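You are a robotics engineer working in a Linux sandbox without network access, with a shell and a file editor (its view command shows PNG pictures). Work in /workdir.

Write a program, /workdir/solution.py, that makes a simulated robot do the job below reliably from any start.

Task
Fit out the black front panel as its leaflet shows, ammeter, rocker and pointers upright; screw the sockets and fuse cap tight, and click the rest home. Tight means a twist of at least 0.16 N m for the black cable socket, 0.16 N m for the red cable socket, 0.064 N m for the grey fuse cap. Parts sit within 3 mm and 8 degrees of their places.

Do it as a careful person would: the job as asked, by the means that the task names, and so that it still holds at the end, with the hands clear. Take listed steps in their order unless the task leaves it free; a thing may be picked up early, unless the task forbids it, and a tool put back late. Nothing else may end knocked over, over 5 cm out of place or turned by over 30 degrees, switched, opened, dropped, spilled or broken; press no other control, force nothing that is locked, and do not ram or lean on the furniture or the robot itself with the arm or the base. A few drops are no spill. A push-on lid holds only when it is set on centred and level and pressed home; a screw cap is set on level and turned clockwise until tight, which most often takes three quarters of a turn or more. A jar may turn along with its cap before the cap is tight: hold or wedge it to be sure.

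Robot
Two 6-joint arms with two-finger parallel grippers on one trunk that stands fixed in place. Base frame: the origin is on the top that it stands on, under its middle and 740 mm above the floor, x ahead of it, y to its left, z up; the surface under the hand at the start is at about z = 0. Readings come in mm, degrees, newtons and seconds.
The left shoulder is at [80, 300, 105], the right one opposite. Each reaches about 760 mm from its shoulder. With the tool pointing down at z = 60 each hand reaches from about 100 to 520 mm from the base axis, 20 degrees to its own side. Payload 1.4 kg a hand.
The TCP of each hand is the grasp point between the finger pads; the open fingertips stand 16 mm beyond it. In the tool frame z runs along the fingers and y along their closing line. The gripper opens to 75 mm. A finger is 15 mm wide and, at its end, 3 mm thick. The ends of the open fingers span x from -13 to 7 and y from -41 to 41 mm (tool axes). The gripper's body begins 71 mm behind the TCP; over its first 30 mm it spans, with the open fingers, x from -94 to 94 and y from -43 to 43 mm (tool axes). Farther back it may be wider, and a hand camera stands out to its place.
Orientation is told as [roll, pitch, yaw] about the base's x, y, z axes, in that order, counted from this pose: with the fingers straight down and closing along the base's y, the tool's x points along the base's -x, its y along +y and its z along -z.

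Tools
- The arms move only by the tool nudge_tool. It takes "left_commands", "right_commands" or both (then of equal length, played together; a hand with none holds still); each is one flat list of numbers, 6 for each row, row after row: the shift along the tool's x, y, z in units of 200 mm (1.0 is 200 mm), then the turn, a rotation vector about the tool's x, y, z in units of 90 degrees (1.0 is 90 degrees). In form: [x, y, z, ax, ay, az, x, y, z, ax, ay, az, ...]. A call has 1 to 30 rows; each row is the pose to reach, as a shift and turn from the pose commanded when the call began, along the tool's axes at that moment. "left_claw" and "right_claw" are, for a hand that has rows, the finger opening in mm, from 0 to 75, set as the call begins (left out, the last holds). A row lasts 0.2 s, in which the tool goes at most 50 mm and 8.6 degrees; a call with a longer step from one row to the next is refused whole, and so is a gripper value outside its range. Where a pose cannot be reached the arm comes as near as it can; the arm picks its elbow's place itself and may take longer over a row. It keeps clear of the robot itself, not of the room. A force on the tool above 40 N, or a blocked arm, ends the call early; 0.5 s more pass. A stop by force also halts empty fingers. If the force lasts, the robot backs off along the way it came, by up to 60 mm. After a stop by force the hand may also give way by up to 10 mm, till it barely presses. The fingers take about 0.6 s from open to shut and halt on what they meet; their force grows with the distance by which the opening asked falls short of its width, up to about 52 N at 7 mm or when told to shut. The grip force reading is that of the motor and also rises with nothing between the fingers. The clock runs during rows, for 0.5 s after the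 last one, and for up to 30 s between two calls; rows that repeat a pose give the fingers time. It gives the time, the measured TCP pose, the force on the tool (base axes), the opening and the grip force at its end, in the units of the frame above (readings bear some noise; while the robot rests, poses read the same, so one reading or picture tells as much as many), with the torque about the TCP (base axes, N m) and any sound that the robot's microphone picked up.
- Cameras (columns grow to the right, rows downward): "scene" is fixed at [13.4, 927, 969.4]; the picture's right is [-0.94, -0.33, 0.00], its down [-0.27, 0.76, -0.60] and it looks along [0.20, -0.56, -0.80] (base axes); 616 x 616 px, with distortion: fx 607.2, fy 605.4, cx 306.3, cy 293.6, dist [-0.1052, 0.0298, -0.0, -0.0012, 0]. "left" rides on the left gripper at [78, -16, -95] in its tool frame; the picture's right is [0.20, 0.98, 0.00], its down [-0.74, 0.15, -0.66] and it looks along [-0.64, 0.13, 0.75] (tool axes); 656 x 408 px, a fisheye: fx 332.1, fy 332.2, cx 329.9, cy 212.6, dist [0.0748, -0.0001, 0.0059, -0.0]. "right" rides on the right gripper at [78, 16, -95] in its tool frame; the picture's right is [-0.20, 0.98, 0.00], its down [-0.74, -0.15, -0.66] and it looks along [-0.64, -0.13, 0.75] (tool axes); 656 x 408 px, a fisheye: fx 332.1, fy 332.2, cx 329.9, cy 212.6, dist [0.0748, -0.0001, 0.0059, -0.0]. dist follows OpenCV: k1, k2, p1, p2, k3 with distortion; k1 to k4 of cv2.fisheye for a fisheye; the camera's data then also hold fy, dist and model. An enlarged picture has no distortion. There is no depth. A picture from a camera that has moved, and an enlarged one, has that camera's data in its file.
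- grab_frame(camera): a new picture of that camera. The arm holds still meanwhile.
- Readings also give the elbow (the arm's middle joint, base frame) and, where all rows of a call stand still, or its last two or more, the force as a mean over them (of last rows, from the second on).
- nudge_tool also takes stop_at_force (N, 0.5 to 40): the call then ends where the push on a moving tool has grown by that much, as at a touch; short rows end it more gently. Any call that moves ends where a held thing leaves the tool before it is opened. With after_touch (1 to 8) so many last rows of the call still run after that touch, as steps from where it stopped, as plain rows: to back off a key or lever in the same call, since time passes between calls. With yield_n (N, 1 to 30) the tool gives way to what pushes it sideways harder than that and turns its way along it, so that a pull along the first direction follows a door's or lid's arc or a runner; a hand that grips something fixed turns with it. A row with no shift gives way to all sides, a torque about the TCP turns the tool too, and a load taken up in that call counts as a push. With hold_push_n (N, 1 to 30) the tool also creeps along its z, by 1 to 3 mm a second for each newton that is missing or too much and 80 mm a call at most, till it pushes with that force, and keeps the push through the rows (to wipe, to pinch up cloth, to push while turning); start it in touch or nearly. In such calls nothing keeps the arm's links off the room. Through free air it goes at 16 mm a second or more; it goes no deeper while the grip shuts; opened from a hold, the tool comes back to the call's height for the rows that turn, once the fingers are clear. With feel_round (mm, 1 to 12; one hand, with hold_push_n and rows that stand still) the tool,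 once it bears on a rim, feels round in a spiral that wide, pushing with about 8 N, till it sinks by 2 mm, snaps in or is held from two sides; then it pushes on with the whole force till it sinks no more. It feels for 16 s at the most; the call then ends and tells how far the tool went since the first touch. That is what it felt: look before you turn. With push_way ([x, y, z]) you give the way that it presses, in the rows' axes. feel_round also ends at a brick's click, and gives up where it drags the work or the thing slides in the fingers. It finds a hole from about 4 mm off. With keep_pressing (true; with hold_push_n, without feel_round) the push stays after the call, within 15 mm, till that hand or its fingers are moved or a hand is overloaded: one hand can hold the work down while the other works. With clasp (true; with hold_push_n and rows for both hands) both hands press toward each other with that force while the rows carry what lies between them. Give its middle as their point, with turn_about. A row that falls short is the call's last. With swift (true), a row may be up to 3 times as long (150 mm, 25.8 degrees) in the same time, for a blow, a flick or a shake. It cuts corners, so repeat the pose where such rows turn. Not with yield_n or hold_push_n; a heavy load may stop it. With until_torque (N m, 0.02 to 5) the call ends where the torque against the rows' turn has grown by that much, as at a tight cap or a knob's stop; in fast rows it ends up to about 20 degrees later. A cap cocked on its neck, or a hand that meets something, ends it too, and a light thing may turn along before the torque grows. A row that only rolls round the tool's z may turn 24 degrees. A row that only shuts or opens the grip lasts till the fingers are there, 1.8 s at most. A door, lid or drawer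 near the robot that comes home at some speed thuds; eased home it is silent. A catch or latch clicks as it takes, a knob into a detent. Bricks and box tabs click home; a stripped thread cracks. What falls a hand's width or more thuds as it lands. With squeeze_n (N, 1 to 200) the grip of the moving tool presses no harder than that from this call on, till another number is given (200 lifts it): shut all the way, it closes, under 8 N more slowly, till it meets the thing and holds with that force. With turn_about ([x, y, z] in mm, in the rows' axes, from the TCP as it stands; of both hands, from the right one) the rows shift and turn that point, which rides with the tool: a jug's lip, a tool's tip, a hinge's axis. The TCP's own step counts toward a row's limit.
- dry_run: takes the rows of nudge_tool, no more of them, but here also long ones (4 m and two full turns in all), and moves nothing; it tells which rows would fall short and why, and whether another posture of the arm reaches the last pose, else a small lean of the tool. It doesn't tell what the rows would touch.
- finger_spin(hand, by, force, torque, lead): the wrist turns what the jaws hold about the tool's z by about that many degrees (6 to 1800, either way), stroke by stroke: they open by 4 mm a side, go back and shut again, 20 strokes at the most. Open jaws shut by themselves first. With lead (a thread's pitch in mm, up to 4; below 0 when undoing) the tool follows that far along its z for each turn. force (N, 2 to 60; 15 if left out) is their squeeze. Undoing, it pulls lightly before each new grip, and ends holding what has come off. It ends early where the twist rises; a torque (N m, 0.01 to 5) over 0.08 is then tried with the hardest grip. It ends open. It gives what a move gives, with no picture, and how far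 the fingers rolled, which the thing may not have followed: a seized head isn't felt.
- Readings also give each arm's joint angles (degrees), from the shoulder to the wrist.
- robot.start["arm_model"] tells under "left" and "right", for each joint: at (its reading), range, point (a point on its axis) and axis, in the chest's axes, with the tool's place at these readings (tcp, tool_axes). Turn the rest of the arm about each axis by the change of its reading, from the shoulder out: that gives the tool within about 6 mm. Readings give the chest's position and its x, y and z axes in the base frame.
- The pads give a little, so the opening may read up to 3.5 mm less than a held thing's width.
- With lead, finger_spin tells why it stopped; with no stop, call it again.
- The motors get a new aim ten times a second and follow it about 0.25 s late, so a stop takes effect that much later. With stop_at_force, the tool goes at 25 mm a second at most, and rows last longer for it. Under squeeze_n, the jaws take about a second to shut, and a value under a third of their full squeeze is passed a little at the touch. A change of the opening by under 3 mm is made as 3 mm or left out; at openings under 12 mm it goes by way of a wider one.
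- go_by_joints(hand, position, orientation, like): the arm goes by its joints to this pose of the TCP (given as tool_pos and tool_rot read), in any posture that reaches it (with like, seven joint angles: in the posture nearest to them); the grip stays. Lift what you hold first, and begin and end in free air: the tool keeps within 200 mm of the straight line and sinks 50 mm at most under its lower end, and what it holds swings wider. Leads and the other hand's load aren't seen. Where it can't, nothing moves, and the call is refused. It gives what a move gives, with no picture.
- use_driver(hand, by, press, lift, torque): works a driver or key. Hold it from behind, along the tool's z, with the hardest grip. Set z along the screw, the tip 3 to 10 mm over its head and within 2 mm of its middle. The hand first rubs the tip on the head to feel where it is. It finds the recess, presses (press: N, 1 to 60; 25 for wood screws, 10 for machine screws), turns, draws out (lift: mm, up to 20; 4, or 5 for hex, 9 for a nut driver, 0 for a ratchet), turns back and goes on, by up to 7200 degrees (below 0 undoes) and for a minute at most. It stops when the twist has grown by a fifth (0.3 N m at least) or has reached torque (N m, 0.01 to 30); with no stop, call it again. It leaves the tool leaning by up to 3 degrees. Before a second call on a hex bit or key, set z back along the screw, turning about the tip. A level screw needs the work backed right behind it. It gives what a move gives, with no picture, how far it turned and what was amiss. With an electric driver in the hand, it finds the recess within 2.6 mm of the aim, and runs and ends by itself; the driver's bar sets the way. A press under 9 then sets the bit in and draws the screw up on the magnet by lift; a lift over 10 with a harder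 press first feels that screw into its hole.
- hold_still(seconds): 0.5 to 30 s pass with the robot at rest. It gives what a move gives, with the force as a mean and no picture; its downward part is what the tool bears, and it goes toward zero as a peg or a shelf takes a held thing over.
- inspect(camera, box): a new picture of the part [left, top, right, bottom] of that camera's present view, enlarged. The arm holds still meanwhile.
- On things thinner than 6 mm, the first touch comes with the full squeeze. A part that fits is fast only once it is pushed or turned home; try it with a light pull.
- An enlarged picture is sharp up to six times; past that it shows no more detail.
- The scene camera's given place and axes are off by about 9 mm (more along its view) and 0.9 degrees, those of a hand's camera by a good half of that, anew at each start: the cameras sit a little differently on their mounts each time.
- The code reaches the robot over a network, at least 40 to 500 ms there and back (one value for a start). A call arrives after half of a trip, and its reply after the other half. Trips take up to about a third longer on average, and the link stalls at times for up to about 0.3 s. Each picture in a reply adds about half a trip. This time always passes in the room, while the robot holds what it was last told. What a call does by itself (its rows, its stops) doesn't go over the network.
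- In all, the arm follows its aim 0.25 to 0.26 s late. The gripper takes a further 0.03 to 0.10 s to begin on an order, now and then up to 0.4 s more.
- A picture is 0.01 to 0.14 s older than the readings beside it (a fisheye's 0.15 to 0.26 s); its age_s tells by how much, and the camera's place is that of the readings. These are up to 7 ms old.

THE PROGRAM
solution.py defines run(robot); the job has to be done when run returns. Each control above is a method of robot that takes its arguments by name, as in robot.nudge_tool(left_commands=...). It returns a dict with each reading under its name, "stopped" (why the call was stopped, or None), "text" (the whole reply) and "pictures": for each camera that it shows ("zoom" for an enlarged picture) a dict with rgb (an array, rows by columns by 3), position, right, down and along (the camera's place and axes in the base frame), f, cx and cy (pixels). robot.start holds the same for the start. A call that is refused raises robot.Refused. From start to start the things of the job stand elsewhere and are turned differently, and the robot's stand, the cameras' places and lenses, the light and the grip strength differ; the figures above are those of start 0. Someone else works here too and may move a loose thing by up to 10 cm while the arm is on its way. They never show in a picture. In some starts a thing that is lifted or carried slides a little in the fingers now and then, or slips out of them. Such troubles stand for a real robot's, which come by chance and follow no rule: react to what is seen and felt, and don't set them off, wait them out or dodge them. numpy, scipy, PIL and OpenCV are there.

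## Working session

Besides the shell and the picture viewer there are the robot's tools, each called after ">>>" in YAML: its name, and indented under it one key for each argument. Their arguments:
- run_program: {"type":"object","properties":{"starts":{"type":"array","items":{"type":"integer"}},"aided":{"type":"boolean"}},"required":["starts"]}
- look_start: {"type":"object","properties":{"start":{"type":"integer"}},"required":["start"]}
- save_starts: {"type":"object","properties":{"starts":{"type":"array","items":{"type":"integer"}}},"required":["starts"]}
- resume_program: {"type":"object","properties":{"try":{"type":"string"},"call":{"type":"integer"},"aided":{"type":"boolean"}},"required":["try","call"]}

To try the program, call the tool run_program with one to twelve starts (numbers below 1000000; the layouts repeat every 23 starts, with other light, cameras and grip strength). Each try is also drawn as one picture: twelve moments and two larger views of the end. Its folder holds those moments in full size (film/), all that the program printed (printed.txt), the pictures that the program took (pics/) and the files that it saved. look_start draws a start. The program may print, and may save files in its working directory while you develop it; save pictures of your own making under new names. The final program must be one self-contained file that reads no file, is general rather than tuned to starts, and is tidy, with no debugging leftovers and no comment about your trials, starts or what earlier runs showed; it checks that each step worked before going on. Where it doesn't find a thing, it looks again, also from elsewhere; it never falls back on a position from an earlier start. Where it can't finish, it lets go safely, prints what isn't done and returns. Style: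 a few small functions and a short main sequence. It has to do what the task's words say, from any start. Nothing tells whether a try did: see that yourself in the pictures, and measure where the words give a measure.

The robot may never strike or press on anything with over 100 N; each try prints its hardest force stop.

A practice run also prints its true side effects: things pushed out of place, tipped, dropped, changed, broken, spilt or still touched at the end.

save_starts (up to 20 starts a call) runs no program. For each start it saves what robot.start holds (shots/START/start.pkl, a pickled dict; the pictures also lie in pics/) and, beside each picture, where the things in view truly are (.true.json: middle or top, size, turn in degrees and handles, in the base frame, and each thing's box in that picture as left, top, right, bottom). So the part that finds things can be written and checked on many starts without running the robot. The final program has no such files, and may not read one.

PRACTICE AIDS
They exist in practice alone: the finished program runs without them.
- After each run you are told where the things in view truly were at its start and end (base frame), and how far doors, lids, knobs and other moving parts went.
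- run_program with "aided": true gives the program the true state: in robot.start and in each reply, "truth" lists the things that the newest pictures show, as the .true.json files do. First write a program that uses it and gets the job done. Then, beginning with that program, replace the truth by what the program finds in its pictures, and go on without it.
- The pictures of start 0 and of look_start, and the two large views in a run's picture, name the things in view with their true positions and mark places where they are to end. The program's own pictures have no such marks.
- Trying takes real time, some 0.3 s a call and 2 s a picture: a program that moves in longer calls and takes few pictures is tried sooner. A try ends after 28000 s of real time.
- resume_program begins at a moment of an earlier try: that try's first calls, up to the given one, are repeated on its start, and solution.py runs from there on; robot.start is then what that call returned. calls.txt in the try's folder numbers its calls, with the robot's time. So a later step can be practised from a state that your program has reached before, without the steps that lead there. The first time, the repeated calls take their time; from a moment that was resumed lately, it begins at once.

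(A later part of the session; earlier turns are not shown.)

```bash
cd /workdir; cat dev/arm.py dev/bench.py
```

```text
# ---------------------------------------------------------------- the arm

# What the readings miss: joint offsets (6), sag (4), the camera's seat (6), the foot's seat (3).
USUAL_ERRORS = np.r_[np.zeros(6), 0.04, 0.04, 0.55, 0.4, np.zeros(9)]
ERROR_SPREADS = np.r_[0.01, 0.5, 0.5, 3, 3, 3, 0.04, 0.04, 0.25, 0.25,
                      6, 6, 6, 0.3, 0.3, 0.3, 2, 0.3, 0.3]
CAMERA = np.array([78, -16, -95])
CRUISE = 140
ROW = np.array([200, 200, 200, 90, 90, 90])


class Mishap(Exception):
    """A step did not go as it should."""


class Lost(Mishap):
    """A thing is nowhere to be seen."""


def bend(q, errors):
    return errors[:6] + np.r_[0, errors[6:10], 0] * loads(q)


def footing(errors):
    return motion([0, 0, *errors[16:], 0])


def true_tool(read, errors):
    q = joints_for(read)
    return footing(errors) @ tool_at(q + bend(q, errors))


def line(a, b, step=45.0, angle=7.5, least=0):
    """Poses from a (left out) straight to b."""
    v = six(inv(a) @ b)
    n = int(max(norm(v[:3]) / step, norm(v[3:]) / angle, least)) + 1
    return [a @ motion(v * k / n) for k in range(1, n + 1)]


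def path(stops, *steps):
    return [T for a, b in zip(stops, stops[1:]) for T in line(a, b, *steps)]


def raised(T, fence=np.inf):
    """The joint angles of a pose at cruising height, over T or as near as reach and a fence allow."""
    up = shift(z=max(CRUISE - T[2, 3], 0)) @ T
    out = np.r_[T[:2, 3] - FOOT[:2], 0]
    for share in np.linspace(0, 1, 11):
        pose = shift(*out * share * (300 / norm(out) - 1)) @ up
        q = joints_for(pose)
        if 30 < q[2] < 150 and pose[0, 3] < fence and (norm(out) > 200 or share > 0.35):
            break
    return np.clip(q, LOWEST + 5, HIGHEST - 5)


def gaze(target, distance, lean=0, side=0, spin=0):
    """A tool pose with the target in the camera's clear view, nearer or leaning more if need be."""
    for nearer, more in np.ndindex(12, 8):
        T = shift(*target) @ turn(z=heading(target - FOOT)) @ turn(y=-lean - 3 * more)
        aim = CAMERA + max(distance - 12 * nearer, 170) * np.array([-0.4, 0.1, 0.91])
        T = T @ turn(x=side) @ turn(z=spin) @ DOWN @ shift(*-aim)
        q = joints_for(T)
        if slack_of(q) > 5 and q[1] > -48 and q[2] > 20:
            return T
    return tool_at(raised(downward(target, heading(target - FOOT))))


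class Arm:
    """The left arm, addressed by where its fingers truly are."""

    def __init__(self, robot):
        self.robot, self.errors, self.sightings, self.snaps = robot, USUAL_ERRORS, [], 0
        self.fence = np.inf  # the hand cruises on the near side of this x
        self.lens = robot.start["pictures"]["left"]
        self.mount = inv(read_tool(robot.start)) @ read_camera(self.lens)
        self.heed(robot.start)

    def heed(self, reply):
        self.reply, self.width = reply, reply["left_width"]
        self.read = self.sent = read_tool(reply)
        self.snaps += len(re.findall("heard:.*(?:snap|click)", reply["text"]))
        return reply

    @property
    def pose(self):
        return true_tool(self.read, self.errors)

    @property
    def aim(self):
        """Where the tool would be if nothing held it up."""
        return true_tool(self.sent, self.errors)

    @property
    def camera(self):
        return self.pose @ self.mount @ motion(self.errors[10:16])

    def orders(self, poses):
        """The poses to ask for so that the tool truly gets to the given ones."""
        joints = [joints_for(inv(footing(self.errors)) @ T) for T in poses]
        joints = [np.clip(q - bend(q, self.errors), LOWEST + 1, HIGHEST - 1) for q in joints]
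        return [tool_at(q) for q in joints if np.isfinite(q).all()]

    def rows(self, orders):
        return np.ravel([six(inv(self.sent) @ T) / ROW for T in orders]).tolist()

    def follow(self, poses, touching=False, **options):
        """Runs through poses and tells whether it stopped early, as asked.

        In touch the soft arm lags behind its aim, which is then kept."""
        orders = self.orders(poses)
        while orders:
            steps = path([self.sent, *orders], 49, 8.5)
            steps, orders = steps[:30], steps[30:]
            try:
                stop = self.heed(self.robot.nudge_tool(left_commands=self.rows(steps), **options))["stopped"]
            except self.robot.Refused as refusal:
                raise Mishap(refusal) from refusal
            if stop and "asked" in stop:
                return True
            if stop:
                raise Mishap(stop)
            if touching:
                self.sent = steps[-1]
        return False

    def slide(self, *stops, step=5, **options):
        """Goes slowly through poses, in touch with something."""
        self.follow(path([self.aim, *stops], step, 3) + [stops[-1]], True, **options)

    def grip(self, opening, **options):
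        self.follow([self.aim] * 3, True, left_claw=float(min(opening, 75)), **options)

    def move(self, goal, within=np.inf):
        """Goes straight to a pose, then trims what the soft joints leave over."""
        for limit in (16, 10, 10):
            swing = np.nan_to_num(abs(joints_for(goal) - joints_for(self.aim))[:3]).max()
            self.follow(line(self.aim, goal, 25, least=int(swing / 3)) + [goal])
            gap = norm(self.pose[:3, 3] - goal[:3, 3])
            if gap < within:
                return
            if gap > limit:
                raise Mishap("the hand is held up")

    def travel(self, goal, **options):
        """Goes up to cruising height, across and down to a pose."""
        start, end = raised(self.aim, self.fence), raised(goal, self.fence)
        across = map(tool_at, np.linspace(start, end, int(abs(end - start).max() / 5) + 2))
        self.follow(path([self.aim, *across, goal]) + [goal], **options)

    def can_reach(self, *poses):
        """Asks the robot about poses near its own body, which it would stop short of."""
        if all(norm(T[:2, 3] - FOOT[:2]) > 230 and norm(T[:2, 3]) > 260 for T in poses):
            return True
        rows = self.rows(self.orders(poses))
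        return bool(rows) and "fall short" not in self.robot.dry_run(left_commands=rows)["text"]

    def look(self, target=None, radius=45):
        """The hand camera's whole view, or an enlarged one of a ball round the target."""
        if target is None:
            picture = self.robot.grab_frame(camera="left")["pictures"]["left"]
        else:
            point, size = apply(inv(self.camera), target), np.array(self.lens["rgb"].shape[1::-1])
            half = np.clip(self.lens["f"] * radius / norm(point), 55, 200)
            middle = np.clip(to_pixels(self.lens, point), half, size - half)
            box = [int(v) for v in (*(middle - half), *(middle + half))]
            picture = self.robot.inspect(camera="left", box=box)["pictures"]["zoom"]
        self.read = read_camera(picture) @ inv(self.mount)
        fingers = [(FINGERS[side], self.pose @ shift(y=side * self.width / 2)) for side in FINGERS]
        return View(picture, self.camera, fingers)

    def calibrate(self, panel):
        """Fits the arm's errors to all sightings of the panel and returns the panel's pose."""
        def misfit(x):
            errors, back = x[3:], inv(upright(*x[:3], PANEL_TOP))
            mount = self.mount @ motion(errors[10:16])
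            gaps = [six(inv(seen) @ back @ true_tool(read, errors) @ mount)
                    for read, seen in self.sightings]
            return np.r_[np.ravel(np.array(gaps) / (0.6, 0.6, 0.5, 0.15, 0.15, 0.15)),
                         (errors - USUAL_ERRORS) / ERROR_SPREADS]

        start = np.r_[panel[:2, 3], heading(panel[:, 0]), self.errors]
        x = least_squares(misfit, start, loss="soft_l1", ftol=1e-4).x
        self.errors = x[3:]
        return upright(*x[:3], PANEL_TOP)
# ---------------------------------------------------------------- the loose parts on the table

FLAT = np.eye(3)[:2]
ON_TABLE = (4, 4, 0.7, 1, 1, 10)
TABLE = np.stack(np.meshgrid(np.arange(20, 700, 4.0), np.arange(-180, 820, 4.0), 12.0,
                             indexing="ij"), -1)[:, :, 0]
# Bearing and range from the arm's foot, then the stance of the look.
SURVEY = [(-50, 200, 280, -5), (-42, 420, 350, 10), (-15, 470, 350, 10), (15, 260, 330, 0, -20, 90),
          (45, 430, 350, 10), (65, 220, 280, -5), (0, 170, 280, -5)]
VANTAGES = (0, 0), (0, 45), (0, -45), (18, 0), (-18, 0), (0, 90), (0, -90)
LEAFLET_SLOPE = 1.95


def outlooks(panel, swing):
    """The tool poses for a survey: over the open table, and along the panel's two sides."""
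    poses = [gaze(apply(upright(*FOOT[:2], bearing + swing), (out, 0, 0)), *stance)
             for bearing, out, *stance in SURVEY]
    for place, side in ((3, -1), (5, 1)):
        target = apply(panel, (30, 140 * side, -PANEL_TOP))
        poses.insert(place, gaze(target, 300, 0, 0, swing - 12 * side - heading(target - FOOT)))
    return poses


def find_leaflet(views, panel):
    """The middle of the foot of the white leaflet behind the panel, from the light inside its rim."""
    rim = [(up / LEAFLET_SLOPE, 210 * side, up, 0, -side, 0) for side in (1, -1) for up in range(6, 150, 6)]
    rim += [(0, y, 0, 0.46, 0, 0.89) for y in range(-200, 201, 16)]
    edge, inward = np.hsplit(np.array(rim), 2)
    poses = [panel @ upright(*place, -PANEL_TOP)
             for place in product(range(129, 170, 3), range(-60, 121, 3), range(-4, 5))]
    points = np.array([apply(T, np.vstack([edge + 3 * inward, edge - 3 * inward])) for T in poses])
    score = 0
    for view in views:
        u = view.pixels(points)
        inside, outside = np.hsplit(np.log((view.sample(u).min(2) + 5) / view.table.min()), 2)
        seen = np.minimum(*np.hsplit(view.sample(u, view.clear), 2))
        score += (seen * ramp(inside, -0.4, -0.1) * np.clip(inside - outside, -0.05, 0.15)).sum(1)
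    return poses[np.argmax(score)]


def leaflet_heights(points, panel, leaflet):
    """How high the panel's leaflet, and that of the next station, stand over places on the table."""
    ours, theirs = (apply(inv(T), points) for T in (leaflet, panel @ shift(160, -575)))
    return np.maximum(*(np.clip(LEAFLET_SLOPE * (p[..., 0] + 6), 0, 270) * (abs(p[..., 1]) < 215)
                        for p in (ours, theirs)))


def things_in(views, panel, leaflet):
    """The places on the table where most views show something other than its plain top."""
    busy = []
    for view in views:
        image = np.sqrt(view.rgb / view.table + 0.05)
        size = int(view.lens["f"] / 16) | 1
        plain = cv2.medianBlur(np.uint8(np.clip(image * 150, 0, 255)), 2 * size + 1) / 150
        odd = np.float32(ramp(norm(image - plain, axis=2), 0.05, 0.3)) * view.clear
        odd, u = cv2.GaussianBlur(odd, (0, 0), size / 7), view.pixels(TABLE)
        seen = (norm(TABLE - view.camera[:3, 3], axis=2) < 520) & (view.sample(u, view.clear) > 0.9)
        busy.append(np.ma.masked_where(~seen, view.sample(u, odd)))
    busy = np.ma.median(np.ma.stack(busy), 0).filled(0)
    x, y, _ = np.moveaxis(apply(inv(panel), TABLE), -1, 0)
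    busy[(abs(x) < 133) & (abs(y) < 117) | (leaflet_heights(TABLE, panel, leaflet) > 0)] = 0
    busy = cv2.GaussianBlur(busy, (0, 0), 1.5)
    return TABLE[(busy == cv2.dilate(busy, np.ones((7, 7)))) & (busy > 0.05)]


def best_match(patch, shape, poses, axes=FLAT, reach=25):
    return max((patch.match(shape, pose, axes, reach) for pose in poses), key=lambda pair: pair[0])


def identify(views, place, parts, wanted):
    """For each part, how well it suits the thing at a place, and its pose there."""
    def worth(view):
        rings = view.pixels(place + lathe((12, 0), (40, 0)))[None]
        return view.scale(shift(*place)) * (view.sample(rings, view.clear).mean() - 0.3)

    patches = [Patch(view, place, 72) for view in sorted(views, key=worth)[:-4:-1] if worth(view) > 0]
    shown = {hue for hue in HUES for patch in patches if patch.colours[hue].sum() > 20}
    for part in parts if patches else ():
        if part.name.split()[0] in HUES.keys() - shown:
            continue
        for tilt in part.rests if part is wanted else part.rests[:part.usual]:
            poses = part.lies(*place[:2], tilt)
            score, pose = best_match(patches[0], part.shape, poses, reach=max(25, part.shape.radius))
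            scores = [patch.match(part.shape, pose, FLAT, 6)[0] for patch in patches[1:]]
            yield np.mean([score, *scores]), part, oriented(patches[0].view, part, pose)


def oriented(view, part, pose):
    """The pose, turned about the part's own axis to where its mark shows best."""
    if not part.mark or pose[2, 2] < 0.4:
        return pose
    step = 90 * len(set(part.widths)) if part.square else 1
    poses = [pose @ turn(z=angle) for angle in range(0, 360, step)]
    light, dark = (view.sample(view.pixels(np.array([apply(T, points) for T in poses]))).min(2).mean(1)
                   for points in part.mark)
    pose = poses[np.argmax(light - dark)]
    return pose if part.square else pose @ turn(z=slant(view, pose, np.array(part.mark[0])))


def slant(view, pose, pointer):
    """The angle between the white line of a pointer and the points that should lie along it."""
    across = np.linspace(-4, 4, 41)
    light = view.sample(view.pixels(apply(pose, pointer[:, None] + np.outer(across, (0, 1, 0))))).min(2)
    light = ramp((light - light.min(1)[:, None]) / (np.ptp(light, axis=1)[:, None] + 1), 0.3, 0.7) + 1e-6
    slope = np.polyfit(pointer[:, 0], light @ across / light.sum(1), 1)[0]
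    return np.clip(np.degrees(slope), -15, 15)


class Bench:
    """What is known of the table: the panel, the leaflet, the parts still loose and other things."""

    def __init__(self, arm, panel):
        self.arm, self.panel, self.leaflet = arm, panel, None
        self.loose, self.places, self.things, self.guesses = list(PARTS), {}, [], []
        arm.fence = panel[0, 3] + 115

    def look(self, *aim):
        view = self.arm.look(*aim)
        view.screen(FIXTURE, self.panel)
        view.cover(STAND, np.eye(4))
        view.screens.append((SHOULDER, np.eye(4)))
        return view

    def seat(self, part):
        return self.panel @ shift(*part.seat)

    def hides(self, eye, points):
        """For each point, whether the panel or the rack stands between it and an eye."""
        back = inv(self.panel)
        return FIXTURE.hits(apply(back, eye), apply(back, points)).min(0) < 1

    def possible(self, match):
        """Whether a match puts its part on the open table."""
        middle = match[1].middle(match[2]) * (1, 1, 0)
        return not self.hides(middle + (0, 0, 99), [middle + (0, 0, 1)]).any()

    def survey(self, wanted=None, swing=0):
        """Looks over the whole table and notes which part each thing on it may be."""
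        views = []
        for pose in outlooks(self.panel, swing):
            self.arm.travel(pose, left_claw=0)
            views.append(self.look())
        self.leaflet = find_leaflet(views, self.panel)
        note("leaflet", six(inv(self.panel) @ self.leaflet))
        self.things, self.places = things_in(views, self.panel, self.leaflet), {}
        ours = [place for place in self.things if apply(inv(self.panel), place)[1] > -385]
        self.guesses = [match for place in ours for match in identify(views, place, self.loose, wanted)
                        if self.possible(match)]
        self.assign()

    def assign(self):
        """Gives each loose part that has no place the best of the guesses left."""
        for score, part, pose in sorted(self.guesses, key=lambda match: -match[0]):
            taken = [p.middle(T) for p, T in self.places.items()]
            free = all(norm(part.middle(pose) - place) > 22 for place in taken)
            if score > 0.13 and free and part in self.loose and part not in self.places:
                self.places[part] = pose
                note("guess", part.name, score, part.middle(pose), pose[2, 2], heading(pose[:, 0]))
        taken = [p.middle(T) for p, T in self.places.items()]
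        self.things = [place for place in self.things if all(norm(place - p) > 48 for p in taken)]

    def vantage(self, part, attempt):
        """The tool pose from which a part shows best; each new attempt passes over one more."""
        pose, relief = self.places[part], Relief(self, part)
        corners = apply(pose, part.shape.corners * (1.3, 1.3, 1)) + (0, 0, 2)

        def cost(T):
            eye = apply(T, CAMERA)
            hidden = self.hides(eye, corners) | (SHOULDER.hits(eye, corners).min(0) < 1)
            return min(relief.cost(T, 75), 99) + 3 * abs(T[2, 1]) + 40 * hidden.mean()

        return sorted((gaze(part.middle(pose), 230, 0, side, spin) for side, spin in VANTAGES), key=cost)[attempt]

    def measure(self, part, attempt):
        """Takes a close look at a part; where it is not, that place is given up."""
        self.arm.travel(self.vantage(part, attempt), left_claw=75)
        place = part.middle(self.places.pop(part))
        self.guesses = [(score, p, T) for score, p, T in self.guesses
                        if p is not part or norm(p.middle(T) - place) > 25]
        view = self.look(place, 60)
        found = list(filter(self.possible, identify([view], place, self.loose, part)))
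        note("measure", part.name, [(p.name, round(float(s), 2)) for s, p, _ in sorted(found, key=lambda m: -m[0])[:3]])
        least = max([0.21, *(0.85 * score for score, _, _ in found)])
        starts = [shift(*part.middle(pose)) @ turn(z=yaw) @ shift(*-part.middle(pose)) @ pose
                  for score, seen, pose in found if seen is part and score > least for yaw in (0, -6, 6)]
        pose, support = max([(None, 0), *(fit(view, part.shape, start, ON_TABLE) for start in starts)],
                            key=lambda pair: pair[1])
        if support > 0.25:
            self.places[part] = oriented(view, part, pose)
            note("  at", apply(inv(self.panel), part.middle(pose)), "low", apply(pose, part.shape.corners)[:, 2].min(), "tilt", pose[2, 2], "yaw", heading(self.places[part][:, 0]), support)
            show(view, part.shape, self.places[part], part)
        return part in self.places

    def confirm(self, part):
        """The pose of a part, seen from just over it if it shows; it must not have moved much."""
        pose = self.places[part]
        view = self.look(part.middle(pose), 60)
        note("shows", view.shows(apply(pose, part.shape.corners)).mean())
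        if view.shows(apply(pose, part.shape.corners)).mean() < 0.45:
            return pose
        score, pose = Patch(view, part.middle(pose), 72).match(part.shape, pose, FLAT, 12)
        pose, support = fit(view, part.shape, pose, ON_TABLE)
        note("confirm", part.middle(pose) - part.middle(self.places[part]), six(inv(self.places[part]) @ pose)[3:], score, support)
        show(view, part.shape, pose, part)
        if score < 0.15 or support < 0.2:
            raise Mishap(f"the {part.name} is not where it was")
        self.places[part] = pose
        return pose

    def find(self, part):
        """Looks at the places where a part may be, and over the whole table when they run out."""
        for attempt, swing in enumerate((None, 0, 12, -12)):
            if swing is not None:
                self.survey(part, swing)
            for _ in range(3):
                if part in self.places and self.measure(part, attempt):
                    return self.places[part]
                self.assign()
        raise Lost(f"the {part.name} is not to be found")
```

```bash
cd /workdir; cat dev/plan.py dev/job.py dev/main.py
```

```text
# ---------------------------------------------------------------- room for the hand

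PAD = 12.0  # the point of the pads that takes a part lies this far beyond the TCP


def skin(*solids, step):
    """Points all over the faces of convex solids."""
    points = [weights @ solid[face] for solid in solids for face in ConvexHull(solid).simplices
              for n in [int(np.ptp(solid[face], axis=0).max() / step) + 1]
              for weights in [np.array([(i, j, n - i - j) for i in range(n + 1)
                                        for j in range(n + 1 - i)]) / n]]
    points = np.vstack(points)
    return points[np.unique((points / step * 1.5).round(), axis=0, return_index=True)[1]]


FINGER_SKIN = np.vstack([FINGERS[1].corners] + [
    skin(points, step=step) for (_, points), step in zip(FINGERS[1].solids, (3, 6, 9, 12))])
BODY_SKIN = skin(block(112, 92, -135, -68, -42), block(36, 40, -122, -84, 78, -17),
                 block(60, 30, -130, -95, 35, -17), step=14)
WRIST_SKIN = skin(block(150, 76, -40, 92, 40), step=25)


def hand_points(T, q, opening):
    """Points all over the hand; those away from the fingertips are lowered, for a margin."""
    finger = FINGER_SKIN + (0, opening / 2, 0)
    hand = np.vstack([finger, finger * (1, -1, 1), BODY_SKIN])
    hand = apply(T, hand) - np.outer(ramp(hand[:, 2], 0, -50), (0, 0, 5))
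    return np.vstack([hand, apply(links(q)[3], WRIST_SKIN)])


class Relief:
    """The heights of all that stands on the table, save one part, tightly and with room to spare."""

    CORNER = np.array([-200, -300])

    def __init__(self, bench, part):
        self.offsets = bench.arm.errors[:6]
        things = [(FIXTURE, bench.panel), (STAND, np.eye(4))]
        things += [(p.shape, bench.seat(p)) for p in PARTS if p not in bench.loose]
        things += [(p.shape, pose) for p, pose in bench.places.items() if p is not part]
        solids = [apply(pose, points) for shape, pose in things for _, points in shape.solids]
        cells = np.moveaxis(np.mgrid[:1100, :1300, :1], 0, -1)[:, :, 0] + (*self.CORNER, 0)
        heights = np.float32(leaflet_heights(cells, bench.panel, bench.leaflet))
        self.tight = cv2.dilate(self.add(heights, solids), np.ones((3, 3)))
        clutter = [lathe((40, 0), (40, 18)) + place for place in bench.things]
        self.roomy = cv2.dilate(self.add(heights, clutter), np.ones((13, 13)))

    def add(self, heights, solids):
        drawn = np.zeros_like(heights)
        for points in sorted(solids, key=lambda points: points[:, 2].max()):
            outline = cv2.convexHull(np.int32(points[:, 1::-1] - self.CORNER[::-1] + 0.5))
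            cv2.fillConvexPoly(drawn, outline, points[:, 2].max())
        return np.maximum(heights, drawn, out=heights)

    def cells(self, points):
        return tuple(np.clip(points[:, :2] - self.CORNER + 0.5, 0, 1099).astype(int).T)

    def cost(self, T, opening):
        """How awkward a tool pose is; infinite where the hand cannot be."""
        q = joints_for(T)
        slack = slack_of(q - self.offsets)
        if slack < 2.5 or q[2] < 15:
            return np.inf
        points = hand_points(T, q, opening)
        cells = self.cells(points)
        if (points[:, 2] - self.tight[cells]).min() < 0.5:
            return np.inf
        crowded = np.mean(points[:, 2] < self.roomy[cells] + 3)
        near_foot = max(85 - norm(points[points[:, 2] < 190, :2] - FOOT[:2], axis=1).min(), 0)
        return 30 * crowded ** 0.5 + near_foot / 3 + 15 / slack + 30 / q[2]

    def clear_spots(self, panel):
        """The four roomiest places on the panel's part of the table, in easy reach."""
        spots = np.array([apply(panel, (x, y, -PANEL_TOP))
                          for x in range(-280, 111, 15) for y in range(-300, 201, 15)])
        out = norm(spots[:, :2] - FOOT[:2], axis=1)
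        spots = spots[(spots[:, 0] > 100) & (out > 180) & (out < 400) & (norm(spots, axis=1) > 190)]
        room = cv2.distanceTransform(np.uint8(self.roomy == 0), cv2.DIST_L2, 3)[self.cells(spots)]
        for _ in range(4):
            spot, most = spots[room.argmax()], room.max()
            room[norm(spots - spot, axis=1) < 70] = 0
            if most > 24:
                yield spot


# ---------------------------------------------------------------- choosing the way of a part


@dataclass(eq=False)
class Grasp:
    tool: np.ndarray     # the tool's pose on the table
    held: np.ndarray     # the part's pose in the tool, once the fingers have squared it
    opening: float
    cost: float


def hover(T):
    return shift(z=20) @ T @ shift(z=-25)


def hold(height, spin=0, lean=0):
    """A part's pose in the tool, with the pads on its axis at a height."""
    return inv(downward((0, 0, height), spin, lean) @ shift(z=-PAD))


def lean_of(held):
    """How far a held part's foot points toward the camera's side."""
    return heading(-held[[2, 0], 2])


def swung(held, angle):
    """A hold after the part has swung between the pads."""
    return shift(z=PAD) @ turn(y=angle) @ shift(z=-PAD) @ held


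def tipped(angle, tilt):
    """A tilt that lifts the side that lies in the direction of an angle."""
    return turn(z=angle) @ turn(y=-tilt) @ turn(z=-angle)


def folding(part, wall, lean, share, gap=0.0):
    """The tool's pose while a slim part's foot, set against a wall, swings down and the tool rights itself."""
    first = np.clip(lean - 35, 0, 38)
    slope = np.interp(share, (0, 0.5), (min(90 - lean + first, 78), 78))
    out, up = turn(y=-slope)[[0, 2], :3] @ (part.grip, 0, -4.5)
    tilt = np.interp(share, (0.4, 1), (first, -10))
    return wall @ downward((out + gap, 0, 35 - 3 * share + up), 0, tilt) @ shift(z=-PAD)


class Plan:
    """The ways to take one part and bring it home, among all that stands on the table."""

    def __init__(self, bench, part):
        self.arm, self.part, self.panel, self.seat = bench.arm, part, bench.panel, bench.seat(part)
        self.relief, self.known = Relief(bench, part), {}
        self.skin = skin(*(points for _, points in part.shape.solids), step=3)
        self.spots = list(self.relief.clear_spots(bench.panel))

    def once(self, work, T):
        """The result of some work for a pose, kept for poses that differ only by a symmetry."""
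        key = work, (T[:3, 2 * (not self.part.mark):].round(2) + 0).tobytes()
            self.known[key] = work(T)

    def grasps(self, pose, leans, place, skew=0, up=0):
        """The grasps of the part at a pose by a place on it, leaning from that place's z by given angles.

        With skew the fingers come turned and straighten the part; up takes it that much higher."""
        part, pad = self.part, (pose @ place)[:3, 3]
        skewed = shift(*pad) @ turn(z=skew) @ shift(*-pad) @ pose
        for spin in range(0, 360, 90 if part.square or place[2, 2] < 0.5 else 15):
            for lean in leans if abs((pose @ place @ turn(z=spin))[2, 1]) < 0.3 else ():
                tool = shift(z=up) @ skewed @ place @ inv(hold(0, spin, lean))
                if tool[2, 2] < -0.62:
                    cost, opening = self.room(tool, pose)
                    if cost < np.inf:
                        cost += 0.3 * abs(skew) + 1.5 * up + 7 * np.arccos(min(-tool[2, 2], 1)) + 15 * abs(tool[2, 1])
                        yield Grasp(tool, inv(tool) @ skewed, opening, cost)

    def room(self, tool, pose):
        """The cost and the opening with which the fingers can get round the part at a pose."""
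        x, y, z = apply(inv(tool) @ pose, self.skin).T
        between = (z < 17) & (x < 9) & (x > 0.88 * z - 21)
        width = 2 * abs(y[between]).max(initial=0)
        if width > 70 or z[between].min(initial=16) > 10:
            return np.inf, 0
        best = np.inf, 0
        for spare in (4, 8, 14):
            opening = min(width + spare, 75)
            cost = self.relief.cost(tool, opening) + 24 / spare
            if cost == np.inf:
                break
            best = min(best, (cost, opening))
        return best if best[0] < np.inf and self.relief.cost(hover(tool), best[1]) < np.inf else (np.inf, 0)

    def dock(self, held):
        """The cost of the best way to bring the part home in a hold, and its pose there."""
        part, ways = self.part, []
        for yaw in range(0, 1 if part.mark else 360, 15):
            pose = self.seat @ turn(z=yaw)
            ways.append((max(self.relief.cost(shift(z=up) @ pose @ inv(held), max(part.widths) + 8)
                             for up in (3, part.travel + 10)), pose))
        return min(ways, key=lambda way: way[0])

    def wall(self, held):
        """The cost and the frame of the best place on the panel's sides for swinging the part down."""
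        walls = [self.panel @ upright(x, 95 * side, 90 * side, -PANEL_TOP)
                 for side in (1, -1) for x in range(-60, 61, 30)]
        ways = [(max(self.relief.cost(folding(self.part, wall, lean_of(held), share, 8), 12)
                     for share in (0, 0.5, 1)), wall) for wall in walls]
        return min(ways, key=lambda way: way[0])

    def askew(self, held):
        return abs(lean_of(held)) > self.part.lean + 8

    def onward(self, held):
        """The cost of going home from a hold without setting the part down."""
        part = self.part
        if norm(apply(inv(held), (0, 0, PAD)) - (0, 0, part.grip)) > (5.5 if part.slim else 7):
            return np.inf
        if not self.askew(held):
            return self.dock(held)[0]
        if part.slim and 0 < lean_of(held) < 103:
            return self.wall(held)[0] + self.once(self.onward, hold(part.grip))
        return np.inf

    def direct(self, pose):
        """The cost and the grasp of each way to fit the part from a pose without setting it down."""
        part = self.part
        leans = range(-part.lean, 1 + (95 if part.slim else part.lean), 5)
        return [(grasp.cost + self.once(self.onward, grasp.held), grasp)
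                for grasp in self.grasps(pose, leans, shift(z=part.grip))]

    def prospect(self, pose):
        """The cost still to come for the part lying at a pose."""
        costs = [cost for cost, _ in self.direct(pose)]
        if pose[2, 2] < 0.9 and not self.part.slim:
            grasps = self.grasps(pose, range(-55, 56, 5), shift(z=self.part.grip))
            costs += [20 + grasp.cost for grasp in grasps]
        return min([90, *costs])

    def stopover(self, held):
        """The cost of the best way to set the part down, the tool's pose there and the part's."""
        part, ways = self.part, [(np.inf, None, None)]
        side = max(max(tilt) for tilt in part.rests if max(tilt) < 180)

        def landed(spot, yaw, tilt):
            T = downward((0, 0, 0), heading(spot - FOOT) + yaw, tilt) @ held
            return shift(*spot[:2] - part.middle(T)[:2], -apply(T, part.shape.corners)[:, 2].min()) @ T

        for rest in (0, side, -side):
            tilt = wrap(lean_of(held) - rest) if abs(held[1, 2]) < 0.7 else 0
            short = np.sign(tilt) * np.clip(abs(tilt) - 33, 0, 12)  # it tips the rest of the way
            for spot, yaw in product(self.spots, range(-120, 121, 30)) if abs(tilt) < 62 else ():
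                tool = landed(spot, yaw, tilt - short) @ inv(held)
                cost = self.relief.cost(shift(z=5) @ tool, max(part.widths) + 14) + abs(tilt) / 12 + abs(short) / 3
                cost += 30 * (part.slim and not rest)
                if cost < min(way[0] for way in ways):
                    pose = landed(spot, yaw, tilt)
                    outlook = part.resting(*spot[:2], *plain_rest(part, pose, abs(rest)))
                    ways.append((cost + 5 + self.once(self.prospect, outlook), tool, pose))
        return min(ways, key=lambda way: way[0])

    def detours(self, pose):
        """The cost and the grasp of each way to take the part from a pose and set it down elsewhere."""
        part, lying = self.part, pose[2, 2] < 0.9
        middle = shift(z=part.height / 2)
        places = [(0, shift(z=part.grip)), (6, middle)]
        if lying and part.slim:
            places += [(10, shift(z=4)), (8, middle @ turn(x=90))]
        skews = (0, -15, 15, -30, 30, -45, 45) if part.square or lying else (0,)
        ups = (0, 4, 8) if part.square or not lying else (0,)
        ways = [(extra + grasp.cost, grasp) for (extra, place), skew, up in product(places, skews, ups)
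                for grasp in self.grasps(pose, range(-180, 180, 5 if skew == up == 0 else 10), place, skew, up)]
        return [(cost + self.once(self.stopover, grasp.held)[0], grasp)
                for cost, grasp in sorted(ways, key=lambda way: way[0])[:60]]

    def choose(self, pose, doubt):
        """The best grasp of the part at a pose; doubt stirs the ranking, for a new try."""
        stir, ways = np.random.default_rng(doubt), []
        for limit, more in ((22, self.direct), (np.inf, self.detours)):
            ways = sorted(ways + more(pose), key=lambda way: way[0] + 2 * doubt * stir.random())
            for cost, grasp in ways[:40]:
                if cost < limit and self.arm.can_reach(grasp.tool):
                    note("plan", cost, grasp.cost, "lean", lean_of(grasp.held), "tilt", np.degrees(np.arcsin(-grasp.tool[2, 0])), "pad", apply(inv(grasp.held), (0, 0, PAD)), "open", grasp.opening, "direct" if self.onward(grasp.held) < np.inf else "detour")
                    return grasp
        raise Mishap(f"there is no room to take the {self.part.name}")

    def dip(self, home, held, wish):
        """The direction near a wished one, in the part's frame, in which its foot is tipped up."""
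        part, rim = self.part, shift(z=self.part.travel) @ home
        return min(range(45, 360, 90) if part.square else range(0, 360, 30),
                   key=lambda angle: abs(wrap(angle - wish)) / 30 + self.relief.cost(
                       rim @ tipped(angle, part.dip) @ inv(held), max(part.widths)))

    def press(self, doubt):
        """The pose of the shut fingers on top of the part in its seat; doubt passes over the best."""
        top = apply(self.seat, (0, 0, self.part.height))
        poses = [downward(top, heading(top - FOOT) + yaw, lean) @ shift(-1.2 - np.clip(lean / 2, -4, 4), 0, -16)
                 for lean in (0, 5, 10, 15, 20, 25, -10) for yaw in (0, 45, -45, 90, -90)]
        poses.sort(key=lambda T: 8 * np.arccos(min(-T[2, 2], 1)) + self.relief.cost(shift(z=20) @ T, 0)
                   + 20 / max(slack_of(joints_for(pushing(T, top, (0, 0, -35)))), 0.1))
        return next((T for T in poses[doubt:] if self.arm.can_reach(T, pushing(T, top, (0, 0, -35)))), poses[0])

    def arc(self, opening):
        """The tool's poses, clockwise, through the widest turn that it can give the part in its seat."""
        pad = apply(self.seat, (0, 0, self.part.grip + 2))
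        poses = [downward(pad, heading(pad - FOOT) - yaw) @ shift(z=-PAD) for yaw in range(-112, 113, 8)]
        arcs = groupby(poses, lambda T: self.relief.cost(T, opening) < np.inf and self.arm.can_reach(T))
        return max((list(arc) for free, arc in arcs if free), key=len, default=poses[-5:])


def plain_rest(part, pose, tilt):
    """The yaw, in steps of 15 degrees, and the tilt of a resting pose like the given one."""
    if tilt == 0:
        return 15 * round(heading(pose[:, 0]) / 15) % 90 * part.square, (0, 0)
    tilt = (tilt, 0) if part.square and abs(pose[2, 1]) > 0.7 else (0, tilt)
    return 15 * round((heading(pose[:, 2]) - heading(turn(*tilt)[:, 2])) / 15) % 360, tilt
# ---------------------------------------------------------------- handling the parts

PUSH = 10
FIRM, LOOSE = 40, 12  # squeezes: one that holds a part fast, one that lets it swing


class Fitting:
    """The work on one part, from the table to its seat."""

    def __init__(self, bench, part):
        self.bench, self.arm, self.part = bench, bench.arm, part
        self.held, self.seated, self.snaps = None, False, bench.arm.snaps
        self.misses = self.presses = self.steps = 0  # steps: those taken with the present hold
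        self.home, self.fix = bench.seat(part), np.eye(4)  # fix: from the plan to what is seen at the seat

    @property
    def pose(self):
        return self.arm.pose @ self.held

    def take(self):
        arm, bench, part = self.arm, self.bench, self.part
        seen = bench.find(part)
        plan = Plan(bench, part)
        grasp = plan.choose(seen, self.misses)
        arm.travel(hover(grasp.tool), left_claw=grasp.opening)
        tool = bench.confirm(part) @ inv(seen) @ grasp.tool
        arm.move(tool @ shift(z=-22), 2.5)
        arm.move(tool, 1.5)
        off = inv(arm.pose) @ tool
        note("grasp off", six(inv(off)))
        arm.grip(0, squeeze_n=LOOSE if part.slim and plan.askew(grasp.held) else FIRM)
        self.held, self.steps = shift(off[0, 3], 0, off[2, 3]) @ grasp.held, 0
        arm.move(hover(tool))
        self.check()

    def check(self, swings=(0, -14, 14)):
        """Measures how the part lies in the fingers, between which it may have slid or swung."""
        arm, part = self.arm, self.part
        if arm.width < 4:
            raise Mishap(f"the {part.name} is not in the hand")
        view, fits = arm.look(part.middle(self.pose), 60), []
        for swing, out in product(swings, (0, 5)):
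            start = arm.pose @ shift(z=out) @ swung(self.held, swing)
            pose, support = fit(view, part.shape, start, (2, 2, 2, 2, 4, 2), arm.pose, (3, 2, 1.3, 0.8, 0.5, 0.4))
            fits.append((support + 0.04 * (not fits), pose))
        support, pose = max(fits, key=lambda pair: pair[0])
        pose = oriented(view, part, pose)
        note("in hand", six(inv(self.pose) @ pose), support, "lean", lean_of(inv(arm.pose) @ pose), "pad", apply(inv(pose) @ arm.pose, (0, 0, PAD)))
        show(view, part.shape, pose, part)
        if support > 0.25:
            self.held = inv(arm.pose) @ pose

    def let_go(self):
        """Eases any push, opens the fingers and draws them back."""
        arm = self.arm
        arm.slide(arm.pose)
        arm.grip(arm.width + 12)
        self.held = None
        arm.move(hover(arm.pose))

    def put_down(self):
        arm = self.arm
        _, tool, rest = Plan(self.bench, self.part).stopover(self.held)
        if tool is None:
            raise Mishap(f"there is no room to set the {self.part.name} down")
        arm.travel(shift(z=20) @ tool)
        arm.move(shift(z=7) @ tool, 2)
        arm.slide(shift(z=-4) @ tool)
        note("down off", six(inv(tool) @ arm.pose), "at", self.part.middle(rest), rest[2, 2])
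        self.bench.places[self.part] = rest
        self.let_go()

    def fold(self, wall):
        """Swings a slim part in line with the fingers by leaning its foot on the panel's side."""
        arm, part, lean, aims = self.arm, self.part, lean_of(self.held), []
        arm.travel(folding(part, wall, lean, 0, 20))
        arm.move(folding(part, wall, lean, 0, 8), 2)
        for share, push in ((0, 0.1), (0, 0.8), (0.25, 1), (0.5, 0.7), (0.75, 0.6), (1, 0.5)):
            tool = folding(part, wall, lean, share)
            force = wall[:3, :3] @ (-1, 0, max(0.5 - share, 0)) * push * PUSH
            aims.append(pushing(tool, apply(tool, (0, 0, PAD)), force))
        arm.slide(*aims[:4])
        note("half", apply(inv(wall) @ arm.pose, (0, 0, PAD)), np.degrees(np.arcsin(-arm.pose[2, 0])), arm.reply["left_grip_force"])
        arm.slide(*aims[4:])
        note("folded", apply(inv(wall) @ arm.pose, (0, 0, PAD)), np.degrees(np.arcsin(-arm.pose[2, 0])))
        arm.slide(folding(part, wall, lean, 1, 25), step=12, squeeze_n=FIRM)
        self.held = swung(self.held, -lean)
        self.check(np.arange(0, lean + 5, 12))

    def bring(self, plan):
        """Holds the part over its seat, and measures both from there."""
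        arm, bench, part = self.arm, self.bench, self.part
        _, home = plan.dock(self.held)
        arm.travel(shift(z=part.travel + 14) @ home @ inv(self.held))
        self.check()
        view = arm.look()
        view.screen(part.shape, self.pose)
        panel, support = fit(view, PANEL, bench.panel, (2, 2, 2, 0.5, 0.5, 0.5), reaches=(3, 2, 1.5, 1, 0.5, 0.5))
        note("local", apply(inv(bench.panel) @ panel, part.seat) - part.seat, six(inv(bench.panel) @ panel)[3:], support)
        self.fix = panel @ inv(bench.panel)
        self.home = self.fix @ home

    def enter(self, plan):
        """Dips one edge of the part in, draws it to the wall, rights it and lets it sink."""
        arm, part, rim = self.arm, self.part, shift(z=self.part.travel) @ self.home
        angle = plan.dip(self.home, self.held, 137 * self.misses)
        way = (rim @ turn(z=angle))[:3, 0] * (-1 if part.cup else 1)
        aside, pull = (5.0, 4.0) if part.square else (1.0, 1.8) if part.cup else (2.0, 1.8)

        def at(out, up, tilt=0, twist=0, down=0, drag=0):
            pose = shift(*way * out) @ shift(z=up) @ rim @ turn(z=twist) @ tipped(angle, tilt)
            return pushing(pose @ inv(self.held), pose[:3, 3], (0, 0, -down) - drag * way)

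        def height():
            return (self.pose - rim)[2, 3]

        arm.move(at(aside, 9, part.dip), 1.0)
        note("above", angle, six(inv(rim) @ self.pose))
        arm.slide(at(aside, -5, part.dip))
        note("dipped", angle, six(inv(rim) @ self.pose))
        up = height()
        arm.slide(at(aside, up, part.dip, down=2.5), at(0, up, part.dip, down=2.5, drag=pull),
                  at(0, up - 2, down=3, drag=pull),
                  *(at(0, up - 3, -1, twist, 3.5, 0.7 * pull) for twist in (2.5, -2.5, 0)))
        note("wiggled", angle, six(inv(rim) @ self.pose))
        for _ in range(4):
            up = height()
            arm.slide(*(at(0, up - 3, 0, twist, 4) for twist in (1.5, -1.5, 0)))
            note("sunk", angle, six(inv(rim) @ self.pose))
            if up - height() < 2 or height() < 4 - part.travel:
                break
        arm.slide(at(0, height(), down=1))
        note("eased", angle, six(inv(rim) @ self.pose))
        if height() > -part.travel / 2 or norm((self.pose - rim)[:2, 3]) > 4:
            arm.slide(shift(z=12 - height()) @ arm.pose)
            raise Mishap(f"the {part.name} did not go in")
        self.seated = True
        self.bench.places.pop(part, None)
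        self.let_go()

    def press(self):
        """Presses the part with the shut fingers, harder each time; tells whether it is home."""
        arm, tool = self.arm, self.fix @ Plan(self.bench, self.part).press(self.presses)
        top = apply(self.home, (0, 0, self.part.height))
        self.presses += 1
        arm.travel(shift(z=22) @ tool, left_claw=0)
        arm.move(shift(z=12) @ tool, 1.5)
        arm.slide(shift(z=-6) @ tool)
        note("touch", six(inv(tool) @ arm.pose))
        touch, forces = shift(z=(arm.pose - tool)[2, 3]) @ tool, [2]
        for force in (20, 27, 34):
            forces = [*np.arange(forces[-1], force, 1.5), force, force]
            arm.follow([pushing(touch, top, (0, 0, -f)) for f in forces], True)
            note("pressed", force, six(inv(tool) @ arm.pose))
            if arm.snaps > self.snaps:
                break
        arm.follow([pushing(touch, top, (0, 0, -f)) for f in np.arange(force, 0, -5)] + [shift(z=12) @ touch], True)
        arm.move(hover(tool))
        return arm.snaps > self.snaps or not self.part.catch and self.sits()

    def screw(self):
        """Turns the part clockwise, stroke by stroke; tells whether it got tight."""
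        arm, part, opening = self.arm, self.part, self.part.widths[0] + 14
        arc = [self.fix @ T for T in Plan(self.bench, part).arc(opening)]
        note("arc", len(arc))
        arm.travel(hover(arc[0]), left_claw=opening)
        arm.move(arc[0] @ shift(z=-18), 2)
        for _ in range(160 // len(arc) + 2):
            arm.move(arc[0], 1.5)
            arm.grip(0, squeeze_n=FIRM)
            if abs(arm.width - part.widths[0]) > 4:
                break
            stiff = arm.follow([pushing(T, T[:3, 3], (0, 0, -4)) for T in arc], True, until_torque=1.2 * part.twist)
            k = np.argmax(np.array(arc)[:, :, 0] @ arm.pose[:, 0])
            note("stroke", k, stiff, six(inv(arc[k]) @ arm.pose))
            if stiff and k < len(arc) - 2 and self.snug():
                self.let_go()
                return True
            arm.slide(arm.pose)
            arm.grip(opening)
            arm.follow(arc[k::-1])
        self.let_go()
        return False

    def snug(self):
        """Turns on in small steps; tells whether the twist rose clear of the asked one and of friction."""
        arm, start = self.arm, self.arm.pose
        arm.grip(0, squeeze_n=200)
        for angle in np.arange(3, 26, 1.5):
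            arm.follow([pushing(start @ turn(z=angle), start[:3, 3], (0, 0, -4))] * 2, True)
            if arm.reply["left_torque"][2] > 1.6 * self.part.twist + 0.16:
                note("snug", angle, six(inv(start) @ arm.pose)[5], arm.reply["left_torque"][2])
                return True
        return False

    def sits(self):
        """Looks whether the part is in its seat."""
        arm, part = self.arm, self.part
        arm.travel(gaze(part.middle(self.home), 190), left_claw=75)
        view = arm.look(part.middle(self.home), 50)
        view.screens.append((PANEL, self.fix @ self.bench.panel))
        pose, support = fit(view, part.shape, self.home, (1, 1, 3, 2, 2, 3), reaches=(3, 2, 1, 0.5, 0.4))
        note("seen", six(inv(self.home) @ pose), support)
        show(view, part.shape, pose, part)
        return support > 0.3

    def advance(self):
        """Takes the next step; tells whether the part is home and fast."""
        part = self.part
        if self.seated:
            if self.screw() if part.twist else self.press():
                return True
            self.seated = self.sits()
            raise Mishap(f"the {part.name} is not fast")
        if self.held is None:
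            self.take()
        plan = Plan(self.bench, part)
        self.steps += 1
        if self.steps > 4 or plan.onward(self.held) >= plan.stopover(self.held)[0]:
            self.put_down()
        elif plan.askew(self.held):
            self.fold(plan.wall(self.held)[1])
        else:
            self.bring(plan)
            if not plan.askew(self.held):
                self.enter(plan)
        return False

    def recover(self):
        """Gets the hand clear after a mishap, and notes whether it still holds the part."""
        arm = self.arm
        self.misses += 1
        if self.seated:
            self.held = None
            arm.grip(arm.width + 12)
        arm.follow([shift(z=up) @ arm.pose for up in (10, 25, 25, 25)])
        if self.held is not None and arm.width < 4:
            self.bench.places[self.part] = self.part.resting(*self.part.middle(self.pose)[:2], 0, (0, 0))
            self.held = None

    def complete(self):
        """Works the part home, trying again after each mishap; tells whether it got there."""
        for _ in range(25):
            try:
                if self.advance():
                    self.bench.loose.remove(self.part)
                    return True
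            except Mishap as mishap:
                note("MISHAP", mishap)
                print(f"{self.part.name}: {mishap}")
                with suppress(Mishap):
                    self.recover()
                if self.misses > 6 or isinstance(mishap, Lost):
                    break
        if self.held is not None:
            with suppress(Mishap):
                self.put_down()
        return False
def run(robot):
    arm, left = Arm(robot), PARTS
    try:
        bench = Bench(arm, find_panel(arm))
        bench.survey()
        left = bench.loose
        while left and Fitting(bench, left[0]).complete():
            pass
        arm.travel(downward(FOOT + (240, 0, 70), 0), left_claw=75)
    except Mishap as mishap:
        print(f"Stopped: {mishap}")
    print("Not fitted: " + ", ".join(part.name for part in left) if left else "The panel is fitted out.")
```

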